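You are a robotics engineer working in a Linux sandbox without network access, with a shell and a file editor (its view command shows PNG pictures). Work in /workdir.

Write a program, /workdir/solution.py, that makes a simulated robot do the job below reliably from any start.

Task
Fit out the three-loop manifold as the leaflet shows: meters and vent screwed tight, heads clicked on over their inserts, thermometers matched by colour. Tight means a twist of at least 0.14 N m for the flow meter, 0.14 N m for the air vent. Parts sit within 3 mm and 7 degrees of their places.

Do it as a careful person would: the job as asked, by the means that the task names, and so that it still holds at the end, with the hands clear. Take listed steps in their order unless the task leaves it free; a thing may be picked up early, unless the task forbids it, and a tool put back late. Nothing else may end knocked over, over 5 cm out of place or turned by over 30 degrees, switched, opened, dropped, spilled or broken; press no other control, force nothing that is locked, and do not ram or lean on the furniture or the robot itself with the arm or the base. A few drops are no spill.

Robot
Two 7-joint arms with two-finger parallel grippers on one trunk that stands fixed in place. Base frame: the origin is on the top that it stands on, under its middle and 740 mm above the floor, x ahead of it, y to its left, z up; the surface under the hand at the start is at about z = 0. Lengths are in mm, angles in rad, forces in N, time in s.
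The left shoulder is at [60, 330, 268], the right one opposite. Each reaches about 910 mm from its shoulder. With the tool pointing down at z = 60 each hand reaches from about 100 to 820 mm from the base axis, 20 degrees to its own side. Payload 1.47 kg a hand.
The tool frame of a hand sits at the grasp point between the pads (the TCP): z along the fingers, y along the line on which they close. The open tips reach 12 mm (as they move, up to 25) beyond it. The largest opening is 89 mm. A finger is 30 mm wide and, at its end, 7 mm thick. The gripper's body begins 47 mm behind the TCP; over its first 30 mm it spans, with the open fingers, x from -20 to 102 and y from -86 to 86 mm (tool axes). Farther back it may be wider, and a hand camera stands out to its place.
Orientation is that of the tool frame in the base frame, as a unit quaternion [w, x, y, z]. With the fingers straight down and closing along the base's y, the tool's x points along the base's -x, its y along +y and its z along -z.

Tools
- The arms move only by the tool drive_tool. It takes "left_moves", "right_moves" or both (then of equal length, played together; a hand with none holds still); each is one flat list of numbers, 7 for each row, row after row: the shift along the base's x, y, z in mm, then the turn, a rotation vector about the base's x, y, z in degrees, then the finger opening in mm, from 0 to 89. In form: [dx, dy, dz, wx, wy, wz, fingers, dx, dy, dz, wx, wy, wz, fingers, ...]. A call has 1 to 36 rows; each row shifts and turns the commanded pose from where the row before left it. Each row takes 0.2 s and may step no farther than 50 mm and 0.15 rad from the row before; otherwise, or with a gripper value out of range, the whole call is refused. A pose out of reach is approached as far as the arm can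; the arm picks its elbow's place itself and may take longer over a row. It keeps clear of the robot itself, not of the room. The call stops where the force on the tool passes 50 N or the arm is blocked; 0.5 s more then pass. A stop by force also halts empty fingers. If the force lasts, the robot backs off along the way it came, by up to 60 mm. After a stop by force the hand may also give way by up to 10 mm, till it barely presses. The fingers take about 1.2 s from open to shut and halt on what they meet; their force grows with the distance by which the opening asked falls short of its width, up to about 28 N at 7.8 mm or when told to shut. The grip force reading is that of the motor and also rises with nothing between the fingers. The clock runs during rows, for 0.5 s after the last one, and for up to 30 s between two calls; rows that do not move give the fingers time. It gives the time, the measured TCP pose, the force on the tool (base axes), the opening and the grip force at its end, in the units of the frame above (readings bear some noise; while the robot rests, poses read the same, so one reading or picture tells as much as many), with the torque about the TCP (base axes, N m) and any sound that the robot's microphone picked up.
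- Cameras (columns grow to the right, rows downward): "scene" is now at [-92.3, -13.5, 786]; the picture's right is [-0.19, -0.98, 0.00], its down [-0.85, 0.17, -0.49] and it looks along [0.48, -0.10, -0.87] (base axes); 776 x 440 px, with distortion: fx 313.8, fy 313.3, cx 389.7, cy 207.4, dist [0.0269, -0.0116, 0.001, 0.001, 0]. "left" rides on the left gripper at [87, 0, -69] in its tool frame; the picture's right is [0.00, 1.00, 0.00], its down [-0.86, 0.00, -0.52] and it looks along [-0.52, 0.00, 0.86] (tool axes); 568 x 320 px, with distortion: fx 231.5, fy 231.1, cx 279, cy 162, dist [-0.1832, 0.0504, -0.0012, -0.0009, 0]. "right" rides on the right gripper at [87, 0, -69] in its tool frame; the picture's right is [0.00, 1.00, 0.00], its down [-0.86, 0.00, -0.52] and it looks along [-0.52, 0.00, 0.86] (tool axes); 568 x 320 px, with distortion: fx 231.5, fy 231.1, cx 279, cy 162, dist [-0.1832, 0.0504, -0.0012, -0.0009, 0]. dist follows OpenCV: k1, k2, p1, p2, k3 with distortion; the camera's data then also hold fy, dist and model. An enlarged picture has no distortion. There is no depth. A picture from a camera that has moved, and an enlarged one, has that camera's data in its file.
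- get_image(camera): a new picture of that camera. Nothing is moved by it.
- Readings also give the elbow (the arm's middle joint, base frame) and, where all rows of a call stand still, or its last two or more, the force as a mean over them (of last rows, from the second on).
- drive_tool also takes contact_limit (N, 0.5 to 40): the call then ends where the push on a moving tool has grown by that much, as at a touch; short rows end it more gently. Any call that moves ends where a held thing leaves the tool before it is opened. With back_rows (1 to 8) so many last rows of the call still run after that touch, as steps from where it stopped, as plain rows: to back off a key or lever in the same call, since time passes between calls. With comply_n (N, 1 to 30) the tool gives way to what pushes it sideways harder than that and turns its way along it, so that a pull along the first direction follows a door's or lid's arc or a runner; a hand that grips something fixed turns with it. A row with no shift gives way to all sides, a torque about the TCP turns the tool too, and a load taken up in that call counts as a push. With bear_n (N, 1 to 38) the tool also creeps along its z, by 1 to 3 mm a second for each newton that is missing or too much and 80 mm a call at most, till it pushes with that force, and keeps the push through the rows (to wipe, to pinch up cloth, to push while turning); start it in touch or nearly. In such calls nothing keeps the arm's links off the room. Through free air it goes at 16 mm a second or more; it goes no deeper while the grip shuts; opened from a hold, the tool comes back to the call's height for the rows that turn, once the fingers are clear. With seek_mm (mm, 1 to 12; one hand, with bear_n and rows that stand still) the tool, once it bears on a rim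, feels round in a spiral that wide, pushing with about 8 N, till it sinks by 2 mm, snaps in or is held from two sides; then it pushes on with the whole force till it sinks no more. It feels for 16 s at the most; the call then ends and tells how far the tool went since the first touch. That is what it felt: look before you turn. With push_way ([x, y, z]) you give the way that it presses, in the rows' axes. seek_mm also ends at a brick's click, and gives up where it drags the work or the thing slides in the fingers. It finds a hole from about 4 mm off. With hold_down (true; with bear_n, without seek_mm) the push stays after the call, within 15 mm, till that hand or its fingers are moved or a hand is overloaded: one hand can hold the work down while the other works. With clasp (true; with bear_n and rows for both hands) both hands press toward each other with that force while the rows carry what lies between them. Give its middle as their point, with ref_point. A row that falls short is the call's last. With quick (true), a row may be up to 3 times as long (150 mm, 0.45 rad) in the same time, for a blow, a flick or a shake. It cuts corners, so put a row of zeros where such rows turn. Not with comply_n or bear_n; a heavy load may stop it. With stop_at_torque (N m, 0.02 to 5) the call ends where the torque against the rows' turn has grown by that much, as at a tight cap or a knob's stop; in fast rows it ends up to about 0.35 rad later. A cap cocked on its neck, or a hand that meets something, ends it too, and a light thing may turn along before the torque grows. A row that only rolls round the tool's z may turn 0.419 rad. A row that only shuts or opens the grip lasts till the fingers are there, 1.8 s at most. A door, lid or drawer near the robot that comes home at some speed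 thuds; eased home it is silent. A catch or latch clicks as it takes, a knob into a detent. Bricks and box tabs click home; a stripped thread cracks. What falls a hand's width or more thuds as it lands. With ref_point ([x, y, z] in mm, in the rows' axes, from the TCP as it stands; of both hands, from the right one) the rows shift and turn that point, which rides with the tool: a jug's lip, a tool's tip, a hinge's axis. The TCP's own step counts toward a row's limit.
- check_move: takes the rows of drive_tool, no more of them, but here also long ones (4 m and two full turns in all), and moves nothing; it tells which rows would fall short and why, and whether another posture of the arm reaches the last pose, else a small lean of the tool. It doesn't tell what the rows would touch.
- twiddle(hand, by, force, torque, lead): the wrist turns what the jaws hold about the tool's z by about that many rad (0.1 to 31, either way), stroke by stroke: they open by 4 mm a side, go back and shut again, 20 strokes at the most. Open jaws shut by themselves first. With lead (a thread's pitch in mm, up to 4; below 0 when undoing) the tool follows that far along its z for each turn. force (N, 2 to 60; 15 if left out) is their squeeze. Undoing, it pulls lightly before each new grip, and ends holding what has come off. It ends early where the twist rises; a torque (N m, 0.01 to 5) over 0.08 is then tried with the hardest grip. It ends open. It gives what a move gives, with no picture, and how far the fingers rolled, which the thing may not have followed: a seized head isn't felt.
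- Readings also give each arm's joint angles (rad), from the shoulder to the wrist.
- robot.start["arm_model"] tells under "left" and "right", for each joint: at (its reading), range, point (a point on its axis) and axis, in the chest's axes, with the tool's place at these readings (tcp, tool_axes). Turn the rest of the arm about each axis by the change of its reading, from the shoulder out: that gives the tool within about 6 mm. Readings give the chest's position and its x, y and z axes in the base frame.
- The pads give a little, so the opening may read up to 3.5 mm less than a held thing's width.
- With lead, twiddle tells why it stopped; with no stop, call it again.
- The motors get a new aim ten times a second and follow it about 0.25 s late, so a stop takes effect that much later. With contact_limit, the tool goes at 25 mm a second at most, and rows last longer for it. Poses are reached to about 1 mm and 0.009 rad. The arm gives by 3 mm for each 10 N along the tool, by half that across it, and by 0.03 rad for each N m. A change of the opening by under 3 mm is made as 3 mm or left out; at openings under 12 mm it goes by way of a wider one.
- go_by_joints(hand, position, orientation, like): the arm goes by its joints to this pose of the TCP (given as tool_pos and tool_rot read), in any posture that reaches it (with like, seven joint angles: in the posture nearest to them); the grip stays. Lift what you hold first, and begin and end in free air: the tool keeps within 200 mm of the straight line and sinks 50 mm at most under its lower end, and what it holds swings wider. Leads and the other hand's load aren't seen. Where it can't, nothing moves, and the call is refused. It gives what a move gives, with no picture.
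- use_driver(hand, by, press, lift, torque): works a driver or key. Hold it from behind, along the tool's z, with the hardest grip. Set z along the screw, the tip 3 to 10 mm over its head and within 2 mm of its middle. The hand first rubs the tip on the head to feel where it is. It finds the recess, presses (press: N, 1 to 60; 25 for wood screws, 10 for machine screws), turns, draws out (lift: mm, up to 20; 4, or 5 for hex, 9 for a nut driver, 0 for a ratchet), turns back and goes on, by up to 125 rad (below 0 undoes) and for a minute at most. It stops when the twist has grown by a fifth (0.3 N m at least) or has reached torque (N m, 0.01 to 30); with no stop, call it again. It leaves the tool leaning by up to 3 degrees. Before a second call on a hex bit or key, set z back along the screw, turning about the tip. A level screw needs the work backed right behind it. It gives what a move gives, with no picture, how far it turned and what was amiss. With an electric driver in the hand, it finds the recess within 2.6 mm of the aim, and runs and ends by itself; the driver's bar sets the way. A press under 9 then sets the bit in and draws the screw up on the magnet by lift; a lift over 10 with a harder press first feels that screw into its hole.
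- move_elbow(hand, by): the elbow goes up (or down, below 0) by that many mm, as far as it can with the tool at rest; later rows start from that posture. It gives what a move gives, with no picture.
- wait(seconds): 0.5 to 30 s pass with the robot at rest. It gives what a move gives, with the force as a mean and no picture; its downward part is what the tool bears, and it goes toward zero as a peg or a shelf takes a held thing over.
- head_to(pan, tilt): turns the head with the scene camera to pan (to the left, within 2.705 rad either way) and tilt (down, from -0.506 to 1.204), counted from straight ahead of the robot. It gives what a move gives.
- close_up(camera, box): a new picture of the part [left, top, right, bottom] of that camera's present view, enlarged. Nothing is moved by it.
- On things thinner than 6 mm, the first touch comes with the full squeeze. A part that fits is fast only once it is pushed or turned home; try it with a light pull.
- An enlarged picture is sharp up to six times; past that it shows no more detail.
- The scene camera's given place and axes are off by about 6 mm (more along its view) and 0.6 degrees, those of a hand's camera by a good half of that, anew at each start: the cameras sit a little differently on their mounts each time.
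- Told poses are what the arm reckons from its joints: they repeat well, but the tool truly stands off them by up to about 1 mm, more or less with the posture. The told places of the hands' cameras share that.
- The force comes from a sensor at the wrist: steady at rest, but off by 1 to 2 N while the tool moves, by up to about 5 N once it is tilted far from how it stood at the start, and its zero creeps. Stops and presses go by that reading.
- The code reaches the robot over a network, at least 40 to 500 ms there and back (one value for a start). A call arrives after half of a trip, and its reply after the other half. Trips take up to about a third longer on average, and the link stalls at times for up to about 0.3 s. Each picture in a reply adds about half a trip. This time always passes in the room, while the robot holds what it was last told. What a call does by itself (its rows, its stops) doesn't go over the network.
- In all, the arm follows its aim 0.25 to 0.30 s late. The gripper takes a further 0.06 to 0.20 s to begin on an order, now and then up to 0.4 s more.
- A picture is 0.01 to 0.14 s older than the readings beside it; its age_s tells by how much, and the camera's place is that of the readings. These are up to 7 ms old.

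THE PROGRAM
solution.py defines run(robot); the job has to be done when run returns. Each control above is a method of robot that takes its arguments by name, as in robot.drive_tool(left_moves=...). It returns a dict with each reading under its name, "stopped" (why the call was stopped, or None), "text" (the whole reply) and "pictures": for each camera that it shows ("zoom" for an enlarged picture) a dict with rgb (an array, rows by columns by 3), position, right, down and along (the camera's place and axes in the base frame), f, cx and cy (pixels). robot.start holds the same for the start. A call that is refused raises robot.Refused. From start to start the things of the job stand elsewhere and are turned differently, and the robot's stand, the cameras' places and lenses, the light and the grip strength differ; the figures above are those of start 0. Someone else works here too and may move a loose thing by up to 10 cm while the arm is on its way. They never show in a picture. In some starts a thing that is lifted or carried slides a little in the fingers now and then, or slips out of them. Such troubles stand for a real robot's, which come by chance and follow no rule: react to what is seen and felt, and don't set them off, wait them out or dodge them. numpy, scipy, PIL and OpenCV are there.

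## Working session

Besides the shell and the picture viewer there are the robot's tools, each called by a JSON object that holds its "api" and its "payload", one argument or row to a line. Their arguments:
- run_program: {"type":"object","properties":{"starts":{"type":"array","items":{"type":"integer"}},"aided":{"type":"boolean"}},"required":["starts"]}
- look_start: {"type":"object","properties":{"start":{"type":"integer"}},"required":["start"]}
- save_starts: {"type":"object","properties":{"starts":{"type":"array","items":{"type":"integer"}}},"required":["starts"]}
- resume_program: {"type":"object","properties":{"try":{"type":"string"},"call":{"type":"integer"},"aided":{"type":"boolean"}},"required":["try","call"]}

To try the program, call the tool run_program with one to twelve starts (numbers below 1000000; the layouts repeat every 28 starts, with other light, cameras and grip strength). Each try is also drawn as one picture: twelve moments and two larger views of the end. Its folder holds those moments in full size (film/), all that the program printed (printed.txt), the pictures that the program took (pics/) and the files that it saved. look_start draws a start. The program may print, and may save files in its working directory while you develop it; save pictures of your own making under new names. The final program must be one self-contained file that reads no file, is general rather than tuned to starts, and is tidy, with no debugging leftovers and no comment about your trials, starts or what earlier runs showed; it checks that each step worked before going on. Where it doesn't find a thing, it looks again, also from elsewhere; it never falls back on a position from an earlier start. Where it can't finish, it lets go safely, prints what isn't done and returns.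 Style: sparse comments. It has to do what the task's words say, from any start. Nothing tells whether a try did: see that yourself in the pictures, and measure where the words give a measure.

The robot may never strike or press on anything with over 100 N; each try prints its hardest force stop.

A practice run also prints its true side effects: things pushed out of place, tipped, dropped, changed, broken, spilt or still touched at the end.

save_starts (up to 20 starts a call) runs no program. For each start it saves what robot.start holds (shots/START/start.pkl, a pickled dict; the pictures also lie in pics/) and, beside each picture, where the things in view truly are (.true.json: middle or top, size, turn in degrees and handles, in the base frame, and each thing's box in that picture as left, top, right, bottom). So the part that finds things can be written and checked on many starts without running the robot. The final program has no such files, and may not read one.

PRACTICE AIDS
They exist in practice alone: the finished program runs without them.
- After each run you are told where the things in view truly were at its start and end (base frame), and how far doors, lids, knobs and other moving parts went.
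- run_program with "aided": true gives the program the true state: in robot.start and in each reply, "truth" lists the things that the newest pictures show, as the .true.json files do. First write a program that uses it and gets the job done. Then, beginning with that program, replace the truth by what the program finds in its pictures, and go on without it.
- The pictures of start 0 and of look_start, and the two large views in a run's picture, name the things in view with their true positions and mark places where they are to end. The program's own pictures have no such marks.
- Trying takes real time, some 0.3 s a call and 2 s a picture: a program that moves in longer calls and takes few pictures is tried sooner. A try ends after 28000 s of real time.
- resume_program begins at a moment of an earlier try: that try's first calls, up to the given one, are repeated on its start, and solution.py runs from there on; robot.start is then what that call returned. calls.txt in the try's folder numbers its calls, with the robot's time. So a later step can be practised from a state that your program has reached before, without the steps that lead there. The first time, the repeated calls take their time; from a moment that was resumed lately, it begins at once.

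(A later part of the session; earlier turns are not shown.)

```bash
cd /workdir && cat src/4_body.py src/5_motion.py
```

```text
# ---------------------------------------------------------------- the robot's body

SHOULDERS = {"left": vec(60, 330, 268), "right": vec(60, -330, 268)}
JOINT_SIGNS = {"left": vec(-1, 1, -1, 1, -1, 1, -1), "right": np.ones(7)}
JOINT_LOW = vec(-2.7, -1.6, -1.8, 0.45, -2.4, -0.9, -2.7)
JOINT_HIGH = vec(2.7, 1.9, 1.8, 3.05, 2.4, 2.6, 2.7)
LINKS = np.array([[0, 0, 0], [0, 0, 293], [52.5, 0, 0], [-77.5, 0, 342.5], [0, 0, 0], [-76, 0, 97], [0, 0, 149.8]])
FLANGE_TO_TOOL = vec(-1, -1, 1)
LENS, GAZE = vec(87, 0, -69), unit(vec(-0.517, 0, 0.856))
PAD_HALF_WIDTH, PAD_LENGTH, WIDEST = 15.5, 39.0, 89.0

# Balls that cover the arm: link, place in the link's frame, radius. The first three are the upper arm.
ARM_BALLS = np.array([[1, 0, 0, 100, 75], [1, 0, 0, 190, 75], [3, 0, 0, 0, 90], [3, -50, 0, 75, 70],
                      [3, -77, 0, 145, 58], [3, -77, 0, 210, 58], [3, -77, 0, 275, 62], [3, -77, 0, 342, 68],
                      [5, -76, 0, 0, 52], [5, -76, 0, 50, 46]])
TRUNK = [rod((0, 0, 0), (0, 0, 55), 62), box((-60, 27), (-35, 35), (0, 130)), rod((-8, 0, 130), (-140, 0, 640), 28),
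         rod((-130, 0, 660), (-130, 0, 860), 90)]
for _shoulder in SHOULDERS.values():
    TRUNK += [rod(_shoulder * (1, 1, 0), _shoulder - 95 * Z, 65), rod(_shoulder - 95 * Z, _shoulder + 50 * Z, 98)]


def link_frames(hand, q):
    """Origins and axes of the seven links and, last, of the tool, for joint angles (..., 7)."""
    q = np.asarray(q, float) * JOINT_SIGNS[hand]
    p, R = np.broadcast_to(SHOULDERS[hand], q.shape[:-1] + (3,)), np.eye(3)
    frames = []
    for k, link in enumerate(LINKS):
        R = R @ spin(2 - k % 2, q[..., k])
        frames.append((p, R))
        p = p + R @ link
    return frames + [(p, R * FLANGE_TO_TOOL)]


def postures(hand, p, R):
    """Joint angles that reach a tool pose, sampled along the arm's spare freedom."""
    q7 = np.linspace(JOINT_LOW[6], JOINT_HIGH[6], 160)
    R6 = (R * FLANGE_TO_TOOL) @ spin(2, -q7)
    wrist = p - R[:, 2] * LINKS[6, 2] - R6 @ LINKS[5] - SHOULDERS[hand]
    upper, fore = LINKS[1] + LINKS[2], LINKS[3]
    bend = ((wrist ** 2).sum(1) - upper @ upper - fore @ fore) / (2 * norm(upper) * norm(fore))
    q4 = np.arccos(np.clip(bend, -1, 1)) + np.arctan2(upper[0], upper[2]) - np.arctan2(fore[0], fore[2])
    R4 = spin(1, q4)

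    def split(v, axis):
        along = (v * axis).sum(1)
        rest = v - along[:, None] * axis
        return along, norm(rest, axis=1) + 1e-9, unit(rest)

    inner, outer = unit(upper + R4 @ fore), unit(wrist)
    fore_along, fore_across, fore_side = split(R4[:, :, 2], inner)
    hinge_along, hinge_across, hinge_side = split(R6[:, :, 1], outer)
    swivel = -fore_along * hinge_along / (fore_across * hinge_across)
    valid = (np.abs(bend) < 1) & (np.abs(swivel) < 1)
    swivel = np.clip(swivel, -1, 1)[:, None]
    found = []
    for way in (1, -1):
        side = swivel * hinge_side + way * np.sqrt(1 - swivel ** 2) * np.cross(outer, hinge_side)
        R3 = (np.stack([outer, side, np.cross(outer, side)], -1)
              @ np.stack([inner, fore_side, np.cross(inner, fore_side)], -2))
        M = (R3 @ R4).transpose(0, 2, 1) @ R6
        q5, q6 = np.arctan2(-M[:, 0, 1], M[:, 1, 1]), np.arctan2(-M[:, 2, 0], M[:, 2, 2])
        for flip in (1, -1):
            q1 = np.arctan2(flip * R3[:, 1, 2], flip * R3[:, 0, 2])
            q2 = flip * np.arccos(np.clip(R3[:, 2, 2], -1, 1))
            q3 = np.arctan2(flip * R3[:, 2, 1], -flip * R3[:, 2, 0])
            found.append((np.stack([q1, q2, q3, q4, q5, q6, q7], 1) * JOINT_SIGNS[hand])[valid])
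    q = np.vstack(found)
    return q[((q >= JOINT_LOW) & (q <= JOINT_HIGH)).all(1)]


def strain(q):
    """How far postures are from an easy one with the elbow up."""
    cramped = np.maximum(0.35 - np.minimum(q - JOINT_LOW, JOINT_HIGH - q), 0)
    return q ** 2 @ vec(0.03, 0, 0.5, 0, 0.3, 0, 0.04) + 3 * (cramped ** 2).sum(-1)


def tip_reach(opening):
    """How far the finger tips lie beyond the TCP."""
    return np.sqrt(55 ** 2 - (opening / 2 - 9) ** 2) - 30.04


def hand_balls(opening):
    """Balls (x, y, z, radius) in the tool frame that cover the gripper; the bulky ones with some room."""
    y, z = opening / 2, tip_reach(opening)
    pivot, joint = vec(0, 35, -91), vec(0, y + 26, z - 61)
    elbow = pivot + turn(X * (0.70 - np.arcsin((y - 9) / 55))) @ vec(0, 47, 24)
    finger = [(x, y + 3.5, z - back, 3.5) for x in (-12, -6, 0, 6, 12) for back in (3.5, 9, 15, 22, 29, 35.5)]
    finger += [(x, y + out, z - 0.5, 0.5) for x in (-15, 15) for out in (0.5, 6.5)]
    finger += [(x, y + 9, z - back, 4.5) for x in (-4, 4) for back in (11, 18, 25, 32, 39)]
    finger += [(x, y + 11, z - 46, 9) for x in (-7, 7)]
    finger += [(*place + x * X, 11) for x in (-6, 6) for place in (joint, elbow, (elbow + pivot) / 2)]
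    finger = np.array(finger)
    body = [(x, side, -60, 14) for x in (-11, 11) for side in (-38, -19, 0, 19, 38)]
    body += [(0, side, back, r) for back, r in ((-80, 29), (-105, 36), (-135, 42)) for side in (r - 56, 0, 56 - r)]
    body += [(0, 0, -175, 45), (-42, 0, -100, 25), (95, 0, -83, 25), (50, 0, -113, 13), (70, 0, -101, 13)]
    return np.vstack([finger, finger * (1, -1, 1, 1), body])


def arm_balls(hand, q):
    """Centres (..., n, 3) and radii of the balls that cover the arm."""
    frames = link_frames(hand, q)
    centres = [frames[link][0] + frames[link][1] @ place for link, place in zip(ARM_BALLS[:, 0], ARM_BALLS[:, 1:4])]
    return np.stack(centres, -2), ARM_BALLS[:, 4]


def carried(balls, p, R):
    """Where balls in the tool frame are at tool poses p (..., 3), R (..., 3, 3)."""
    return p[..., None, :] + balls[:, :3] @ np.swapaxes(R, -1, -2)


def clearance(shapes, centres, radii, limit):
    """The least gap between balls (..., n) and the shapes or the table, capped at limit."""
    gaps = centres[..., 2] - radii
    for group in (radii < 12, radii >= 12):
        if group.any():
            reach = distance(shapes, centres[..., group, :], limit + radii[group].max()) - radii[group]
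            gaps[..., group] = np.minimum(gaps[..., group], reach)
    return np.minimum(gaps.min(-1), limit)


def finger_shapes(opening):
    """What the fingers hide from their own camera, in the tool frame."""
    y, z = opening / 2, tip_reach(opening)
    return [shape for side in (1, -1) for shape in (
        box((-15.5, 15.5), (side * y, side * (y + 7)), (z - PAD_LENGTH, z)),
        box((-8, 8), (side * y, side * (y + 13.5)), (z - 45, z - 7)),
        box((-15, 15), (side * (y + 2), side * (y + 36)), (-80, z - 39)))]


# ---------------------------------------------------------------- moving

class Arm:
    """One arm with its gripper and camera; obstacles() tells what it has to keep clear of."""

    def __init__(self, link, hand, obstacles):
        self.link, self.hand, self.obstacles = link, hand, obstacles
        self.side = 1 if hand == "left" else -1
        self.shoulder = SHOULDERS[hand]
        self.other = None
        self.opening = self.gap
        self.load = np.zeros((0, 4))
        self.mount, self.gain = np.zeros(6), np.ones(3)
        self.parked = False

    @property
    def pose(self):
        w, x, y, z = self.link.state[self.hand + "_tool_rot"]
        return np.array(self.link.state[self.hand + "_tool_pos"], float), Rotation.from_quat([x, y, z, w]).as_matrix()

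    @property
    def joints(self):
        return np.array(self.link.state[self.hand + "_joint angles"], float)

    @property
    def gap(self):
        return min(self.link.state[self.hand + "_finger_gap"], WIDEST)

    def shapes(self):
        """The arm and its gripper where they are now, as obstacles."""
        frames = link_frames(self.hand, self.joints)
        centres, _ = arm_balls(self.hand, self.joints)
        p, R = frames[7]
        return [rod(self.shoulder, centres[2], 80), rod(centres[2] - 60 * Z, centres[2] + 70 * Z, 90),
                rod(centres[3], frames[5][0], 68), rod(frames[5][0], centres[8], 62),
                rod(p - R[:, 2] * 300, p - R[:, 2] * 50, 62), box((-40, 112), (-86, 86), (-110, 25)).moved(p, R)]

    def room(self, q, balls, shapes):
        """The clearance of postures (n, 7), with the hand covered by these balls."""
        centres, radii = arm_balls(self.hand, q)
        hand = carried(balls, *link_frames(self.hand, q)[7])
        shapes = shapes + self.other.shapes()
        upper = norm(hand[:, :, None] - centres[:, None, :3], axis=-1) - balls[:, 3:] - radii[:3]
        return np.min([clearance(shapes + TRUNK, hand, balls[:, 3], 30), upper.min((1, 2)),
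                       clearance(shapes + TRUNK, centres[:, 3:], radii[3:], 30),
                       clearance(shapes + TRUNK[:4], centres[:, :3], radii[:3], 30)], 0)

    def posture(self, p, R, near=None, pull=0.05, balls=None):
        """The best free posture for a tool pose with its cost, or None and infinity."""
        q = postures(self.hand, p, R)
        cost = strain(q) + pull * ((q - (self.joints if near is None else near)) ** 2).sum(1)
        order = np.argsort(cost)[:48:2]
        if len(order):
            room = self.room(q[order], hand_balls(60)[-24:] if balls is None else balls, self.obstacles())
            cost = np.where(room > 0, cost[order] + 0.02 * np.maximum(12 - room, 0), np.inf)
            if np.isfinite(cost.min()):
                return q[order[cost.argmin()]], cost.min()
        return None, np.inf

    def route(self, goal):
        """Postures to pass through on the way to the goal; the arm moves evenly between them."""
        shapes, start = self.obstacles(), self.joints
        balls = np.vstack([hand_balls(self.gap)[::2], hand_balls(self.gap)[-24:], self.load])
        ends = self.room(np.array([start, goal]), balls, shapes)

        def is_free(a, b):
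            q = np.linspace(a, b, int(np.abs(b - a).max() / 0.04) + 3)
            tool = link_frames(self.hand, q)[7][0]
            needed = np.full(len(q), 22.0)
            for end, posture, gap in ((a, start, ends[0]), (b, goal, ends[1])):
                if end is posture:
                    away = norm(tool - tool[0 if end is a else -1], axis=1)
                    needed = np.minimum(needed, gap - 3 + 0.15 * away)
            return (self.room(q, balls, shapes) >= needed).all()

        if is_free(start, goal):
            return [goal]
        stops = []
        for q in (start, goal):
            p, R = link_frames(self.hand, q)[7]
            outward = unit((p - self.shoulder) * (1, 1, 0))
            middle = self.shoulder + 330 * outward + 110 * Z
            upright = between(R[:, 2], -Z) @ R
            poses = [(p + 70 * Z, R), (p + 160 * Z, R), (p + 130 * Z, upright), (middle, upright), (middle, R)]
            stops.append([self.posture(*pose, near=q, pull=1.0)[0] for pose in poses])
        first, last = ([q for q in group if q is not None] for group in stops)
        routes = [[a] for a in first + last] + [[a, b] for a in first for b in last]
        routes += [[first[0], a, b, last[0]] for a in first[2:] for b in last[2:]]
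        routes.sort(key=lambda via: (np.abs(np.diff([start, *via, goal], axis=0)).max(1) + 0.7).sum())
        checked = {}
        for via in routes:
            for a, b in zip([start] + via, via + [goal]):
                if (id(a), id(b)) not in checked:
                    checked[id(a), id(b)] = is_free(a, b)
                if not checked[id(a), id(b)]:
                    break
            else:
                return via + [goal]
        raise Trouble(f"the {self.hand} arm has no free way")

    def swing(self, a, b):
        """Goes evenly from posture a to b, in halves where the tool strays far from a straight line."""
        tool, R = link_frames(self.hand, np.linspace(a, b, 15))[7]
        strays = norm(tool - np.linspace(tool[0], tool[-1], 15), axis=1).max()
        if strays > 150 or tool[:, 2].min() < min(tool[0, 2], tool[-1, 2]) - 35:
            self.swing(a, (a + b) / 2)
            self.swing((a + b) / 2, b)
            return
        x, y, z, w = Rotation.from_matrix(R[-1]).as_quat().tolist()
        reply = self.link.call("go_by_joints", hand=self.hand, position=tool[-1].tolist(),
                               orientation=[w, x, y, z], like=b.tolist())
        if reply["stopped"] or norm(self.pose[0] - tool[-1]) > 8:
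            raise Trouble(f"the {self.hand} arm did not get there: {reply['stopped']}")

    def go(self, q):
        self.parked = False
        if np.abs(q - self.joints).max() > 0.01:
            for stop in self.route(q):
                self.swing(self.joints, stop)

    def go_to(self, p, R):
        q, _ = self.posture(p, R)
        if q is None:
            raise Trouble(f"the {self.hand} arm cannot reach {p.round()}")
        self.go(q)

    def park(self):
        if not self.parked:
            self.go_to(self.shoulder + vec(-20, self.side * 400, 90), spin(2, -self.side * np.pi / 2) @ DOWN)
            self.parked = True

    def rows_to(self, p, R=None, step=30.0):
        here, now = self.pose
        twist = np.zeros(3) if R is None else rotvec(R @ now.T)
        count = int(np.ceil(max(norm(p - here) / step, norm(twist) / 0.12, 0.01)))
        return [*((p - here) / count).tolist(), *np.degrees(twist / count).tolist(), float(self.opening)] * count

    def drive(self, rows, **options):
        self.parked = False
        return self.link.call("drive_tool", **{self.hand + "_moves": rows[:36 * 7]}, **options)

    def can_glide(self, p, R=None):
        reply = self.link.call("check_move", **{self.hand + "_moves": self.rows_to(p, R)})
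        return "every row is in reach" in reply["text"]

    def glide(self, p, R=None, step=30.0, **options):
        """Moves the tool straight; tells why it was stopped, if it was."""
        return self.drive(self.rows_to(p, R, step), **options)["stopped"]

    def push(self, depth, force):
        """Pushes straight down, giving way sideways, until it bears with that force."""
        return self.drive(self.rows_to(self.pose[0] - depth * Z, step=1.5), contact_limit=force, comply_n=1.5)

    def grip(self, opening):
        if abs(opening - self.opening) > 1:
            self.opening = opening
            self.drive([0.0] * 6 + [float(opening)])
        return self.gap

    def view(self, point, half_height):
        """An enlarged picture round a point, so many mm up and down from it."""
        p, R = self.pose
        seen = (point - p) @ R - LENS
        depth = max(seen @ GAZE, 30)
        frame = self.link.robot.start["pictures"][self.hand]
        size = vec(*frame["rgb"].shape[1::-1])
        slope = vec(seen[1], seen @ np.cross(GAZE, Y)) / depth
        middle = vec(frame["cx"], frame["cy"]) + frame["f"] * slope * (1 - 0.17 * min(slope @ slope, 1))
        half = size * min(frame["f"] * half_height / depth / size[1], 0.5)
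        middle = np.clip(middle, half, size - half)
        reply = self.link.call("close_up", camera=self.hand, box=[*(middle - half).tolist(), *(middle + half).tolist()])
        fingers = [shape.moved(p, R) for shape in finger_shapes(self.gap)]
        return View(next(iter(reply["pictures"].values())), self.hand, self.gain, self.mount, fingers)

    def aim(self, point, reach, slant=0.0, bearings=None, away=None):
        """Puts the camera so far from a point, looking at it with a slant from the vertical.

        bearings are the choices for the side that the camera's top faces, from the outward
        direction; the place keeps apart from the eye given as away.
        """
        outward = np.arctan2(*(point - self.shoulder)[1::-1])
        choices = []
        for bearing in rad(np.arange(-135, 136, 45)) if bearings is None else bearings:
            R = spin(2, outward + bearing + np.pi) @ DOWN @ spin(1, np.arctan2(-GAZE[0], GAZE[2]) - slant)
            eye = point - R @ GAZE * reach
            q, cost = self.posture(eye - R @ LENS, R, pull=0.15)
            if q is not None and (away is None or norm(eye - away) > 0.3 * reach):
                blocked = hidden(self.obstacles() + TRUNK, (point + 25 * Z)[None], eye, 8, 20, reach - 60)[0]
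                choices.append((cost + 2 * blocked, q))
        for _, q in sorted(choices, key=lambda choice: choice[0])[:3]:
            try:
                return self.go(q)
            except Trouble:
                continue
        raise Trouble(f"the {self.hand} camera cannot be aimed at {point.round()}")


class Link:
    """The line to the robot; keeps the latest readings."""

    def __init__(self, robot):
        self.robot, self.state = robot, robot.start

    def call(self, name, **arguments):
        try:
            reply = getattr(self.robot, name)(**arguments)
        except self.robot.Refused as refusal:
            raise Trouble(f"{name} was refused: {refusal}") from None
        if "left_tool_pos" in reply:
            self.state = reply
        return reply
```

```bash
cd /workdir && cat src/6_scene.py dev/collect.py dev/util.py dev/build.py tab.py
```

```text
# ---------------------------------------------------------------- finding the manifold and what stands round it

def best_place(view, marks, places):
    """Of places (x, y, yaw), the one at which marks (colour, weight, points) fit the picture best."""
    R, p = spin(2, places[:, 2]), places * (1, 1, 0)
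    score = sum(weight * view.share(colour, carried(points, p, R)).mean(1) for colour, weight, points in marks)
    return places[score.argmax()], score.max()


def search_place(view, marks, xs, ys, yaws):
    place, _ = best_place(view, marks, grid(np.arange(*xs, 8), np.arange(*ys, 8), rad(np.arange(*yaws, 3))))
    fine = np.linspace(-1, 1, 9)
    place, score = best_place(view, marks, place + grid(8 * fine, 8 * fine, 0.06 * fine))
    return place * (1, 1, 0), spin(2, place[2]), score


def spot_manifold(view):
    mouths = np.array([mouth for kind, mouth in PORTS if kind in RIMS])
    marks = [(RED, 1, grid((31, 46, 61), [199], [95])), (BLUE, 1, grid((-61, -46, -31), [199], [75])),
             (BRASS, 1, np.vstack([mouths - 3 * Z, [(46, 175, 78), (-46, 175, 58)]])),
             (PALE, 0.5, grid([46], (-100, -32, 32, 100, 112), [80])),
             (PALE, 0.5, grid([-46], (-130, -100, -32, 32, 100), [60])),
             (WOOD, 0.5, grid([-92], np.arange(-170, 225, 30), [12])),
             (TABLE, 0.5, np.vstack([grid([-110], np.arange(-170, 225, 30), [0]), grid((-90, -60), (-194, 243), [0])]))]
    return search_place(view, marks, (150, 480), (-420, 380), (-21, 22))


def spot_leaflet(view):
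    """The leaflet stands like a tent; gives its two leaves, thickened by what the place may be off."""
    depth, width, height = LEAFLET

    def face(ys, shares):
        y, share = grid(ys, shares).T
        return np.stack([depth * (share - 1), y, height * share], 1)

    across, sides, up = np.linspace(-0.9, 0.9, 12) * width, vec(-1, 1), (0.05, 0.15, 0.25, 0.35, 0.45)
    marks = [(TABLE, -1, face(across, (0.03, 0.06))), (TABLE, 1, grid((-depth - 8, -depth - 16), across, [0])),
             (TABLE, -0.7, face(sides * (width - 8), up)), (TABLE, 0.7, face(sides * (width + 10), up)),
             (PALE, 1, face(across, np.linspace(0.1, 0.9, 6)))]
    p, R, _ = search_place(view, marks, (420, 760), (-450, 450), (-30, 31))
    lean = np.arctan2(depth, height)
    half = (14, width + 15, np.hypot(depth, height) / 2 + 5)
    return [Shape((side * depth / 2, 0, height / 2), spin(1, -side * lean), half).moved(p, R) for side in (-1, 1)]


def fit_manifold(views, p, R):
    """Fits the manifold's place and the mounts of the hand cameras to the ports' rims in the views."""
    rims = [(mouth, RIMS[kind]) for kind, mouth in PORTS if kind in RIMS]
    start = np.concatenate([p[:2], [rotvec(R)[2]], np.zeros(12 + 2 * len(views))])
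    sigma = np.concatenate([(15, 15, 0.05), (3, 3, 5, 0.006, 0.006, 0.006) * 2, np.full(2 * len(views), 0.5)])

    def place(x):
        return vec(*x[:2], 0), spin(2, x[2])

    def mount(x, hand):
        return x[3:9] if hand == HANDS[0] else x[9:15]

    def misses(x):
        p, R = place(x)
        return np.array([(views[k].project(p + R @ mouth, views[k].mounted(mount(x, views[k].camera))) - uv)
                         / views[k].scale(p + mouth) + x[15 + 2 * k:17 + 2 * k] for k, mouth, uv in sightings])

    x = start
    for span in (20, 4):
        sightings = []
        for k, view in enumerate(views):
            view.remount(mount(x, view.camera))
            for mouth, radii in rims:
                expected = p + R @ mouth
                if view.shows(view.project(expected), 20):
                    centre, score = find_rim(view, expected, radii, span)
                    if score > 0.3:
                        sightings.append((k, mouth, view.project(centre)))
        if len(sightings) < 3 * len(views):
            raise Trouble("the manifold's ports are not to be seen")
        for loss in ("soft_l1", "cauchy"):
            x = least_squares(lambda y: np.concatenate([misses(y).ravel() / 0.6, (y - start) / sigma / 2]), x,
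                              loss=loss, x_scale=sigma).x
        p, R = place(x)
    if np.median(norm(misses(x), axis=1)) > 0.6:
        raise Trouble("the manifold's ports do not fit its shape")
    return p, R, {hand: mount(x, hand) for hand in HANDS}
import pickle,time
def run(robot):
    link=Link(robot); log=[]; t0=time.time()
    call0=link.call
    def call(name,**k):
        r=call0(name,**k)
        if name=='go_by_joints':
            e=np.abs(np.array(r[k['hand']+'_joint angles'])-k['like']).max()
            if e>.15: print('ODD',np.round(k['like'],1),r[k['hand']+'_joint angles'])
        if name=='close_up':
            P=dict(next(iter(r['pictures'].values()))); P.update(cam=k['camera'],tag=tag[0],truth=r['truth'],q={h:arms[h].joints for h in HANDS},gap={h:arms[h].gap for h in HANDS}); log.append(P)
            for t in r['truth']:
                if not any(u['name']==t['name'] and norm(np.subtract(u['centre'],t['centre']))<5 for u in truth): truth.append(t)
        return r
    link.call=call; tag=['scene']; truth=list(robot.start['truth'])
    shapes=[box((120,800),(-800,800),(0,150)),box((430,800),(-520,520),(0,265))]
    arms={h:Arm(link,h,lambda:list(shapes)) for h in HANDS}; arms['left'].other=arms['right']; arms['right'].other=arms['left']
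    for a in arms.values(): a.park(); a.grip(89)
    link.call('head_to',pan=0.0,tilt=0.98)
    link.call('close_up',camera='scene',box=[0,0,776,440])
    v=View(log[-1],'scene',(1,1,1),np.zeros(6)); v.balance(table_gain(v,grid(np.arange(60,450,15),np.arange(-450,450,15),[0])))
    p,R,s=spot_manifold(v); leaf=spot_leaflet(v)
    lt=([t for t in truth if 'leaflet' in t['name']]+[dict(centre=(leaf[0].centre+leaf[1].centre)/2,yaw=np.degrees(np.arctan2(leaf[0].R[0,1]*-1,leaf[0].R[1,1]))-90)])[0]
    pl,Rl=vec(*lt['centre'][:2],0),spin(2,rad(lt['yaw']+90)); err=((leaf[0].centre+leaf[1].centre)/2-pl)[:2].round()
    shapes[:]=[s.moved(p,R) for s in manifold_shapes()]+[Shape((side*48,0,132),spin(1,-side*.349),(14,225,146)).moved(pl,Rl) for side in(-1,1)]+[box((0,800),(-800,800),(0,60))]
    views=[]
    def look(a,c,reach,hh,*args,**k):
        try: a.aim(c,reach,*args,**k)
        except Trouble as e: print(tag[0],e); return
        return a.view(c,hh)
    for h,a in arms.items():
        tag[0]='cal'; c=p+R@vec(0,10,85)
        for b,sl in((-125,0),(-45,22),(45,0),(125,22)): views.append(look(a,c,290,100,rad(sl),[rad(b)]))
        tag[0]='survey'
        for dy,xx in((250,140),(250,370),(450,370),(450,140)) if h=='right' else ((300,140),(300,370),(490,370),(490,140)):
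            look(a,vec(xx,p[1]+a.side*dy,15),400,135)
        tag[0]='near'
        T=[t for t in truth if t['size'][1]<45 and (t['centre'][1]-p[1])*a.side>0]; T.sort(key=lambda t:t['centre'][1]); last=None
        for t in T:
            c=vec(*t['centre'])
            w=look(a,c,300,85)
            if w is not None: look(a,c,290,85,rad(22),away=w.eye)
        a.park()
    p1,R1,M=fit_manifold([v for v in views if v],p,R)
    print('man',p.round(),p1.round(1),np.degrees(rotvec(R1)[2]).round(1),round(s,1),'leaf',err,'n',len(log),'real',round(time.time()-t0))
    pickle.dump(dict(log=log,truth=truth,p=p1,R=R1,M=M),open('log.pkl','wb'))
import glob,pickle,sys,time,os
def load_src(upto='9'):
    return ''.join(open(f).read() for f in sorted(glob.glob('/workdir/src/*.py')) if os.path.basename(f)[0]<=upto)
def draw(view,items,zoom=1):
    import cv2,numpy as np
    im=np.clip(view.image*1.2,0,255).astype('u1')[:,:,::-1].copy()
    if zoom!=1: im=cv2.resize(im,None,fx=zoom,fy=zoom,interpolation=cv2.INTER_CUBIC)
    for body,p,R,*col in items:
        pts=body.outline((view.eye-p)@R,0.8*max(1,2/view.scale(p)/zoom))[0]
        for u,v in (view.project(p+pts@R.T)+.5)*zoom-.5:
            if abs(u)<5000 and abs(v)<5000: cv2.circle(im,(int(round(u)),int(round(v))),0,col[0] if col else (0,255,0),-1)
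    return im
def tile(ims,cols,out='/tmp/m.png'):
    import cv2,numpy as np
    h=max(i.shape[0] for i in ims);w=max(i.shape[1] for i in ims)
    M=np.zeros(((len(ims)+cols-1)//cols*h,cols*w,3),'u1')
    for k,i in enumerate(ims): M[k//cols*h:k//cols*h+i.shape[0],k%cols*w:k%cols*w+i.shape[1]]=i
    cv2.imwrite(out,M)
def wire(view,shapes,im=None,col=(0,255,0),zoom=1):
    import cv2,numpy as np,itertools
    if im is None:
        im=np.clip(view.image*1.2,0,255).astype('u1')[:,:,::-1].copy()
        if zoom!=1: im=cv2.resize(im,None,fx=zoom,fy=zoom,interpolation=cv2.INTER_CUBIC)
    def line(P):
        if ((P-view.eye)@view.R[:,2]).min()<10: return
        cv2.polylines(im,[(((view.project(P)+.5)*zoom-.5)*16).astype(np.int32)],False,col,1,cv2.LINE_AA,4)
    for s in shapes:
        if s.is_round:
            a=np.linspace(0,6.29,32)
            for z in(-1,1): line(s.centre+(np.stack([np.cos(a),np.sin(a),0*a+z],1)*s.half)@s.R.T)
        else:
            C=list(itertools.product((-1,1),repeat=3))
            for a,b in itertools.combinations(C,2):
                if sum(i!=j for i,j in zip(a,b))==1: line(s.centre+(np.array([a,b])*s.half)@s.R.T)
    return im
import sys; sys.path.insert(0,'/workdir/dev')
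from util import load_src
upto=sys.argv[1] if len(sys.argv)>1 else '9'
open('/workdir/solution.py','w').write(load_src(upto)+''.join('\n\n'+open(f).read() for f in sys.argv[2:]))
import json,pickle,sys
for s in map(int,sys.argv[1:]):
    d=pickle.load(open(f'shots/{s}/start.pkl','rb'))
    t=json.load(open(f'shots/{s}/pics/000_scene.true.json'))
    print('==',s,d['left_tool_pos'],d['right_tool_pos'],d['text'].split('\n')[-1], d['chest position'])
    for th in sorted(t['things'],key=lambda a:a['name']):
        print('   ',th['name'],[int(x) for x in th['centre']],int(th['yaw']),th['tilt'],{k:v for k,v in th.items() if k not in('name','centre','yaw','tilt','size','foot_top_z','box')} or '')
```

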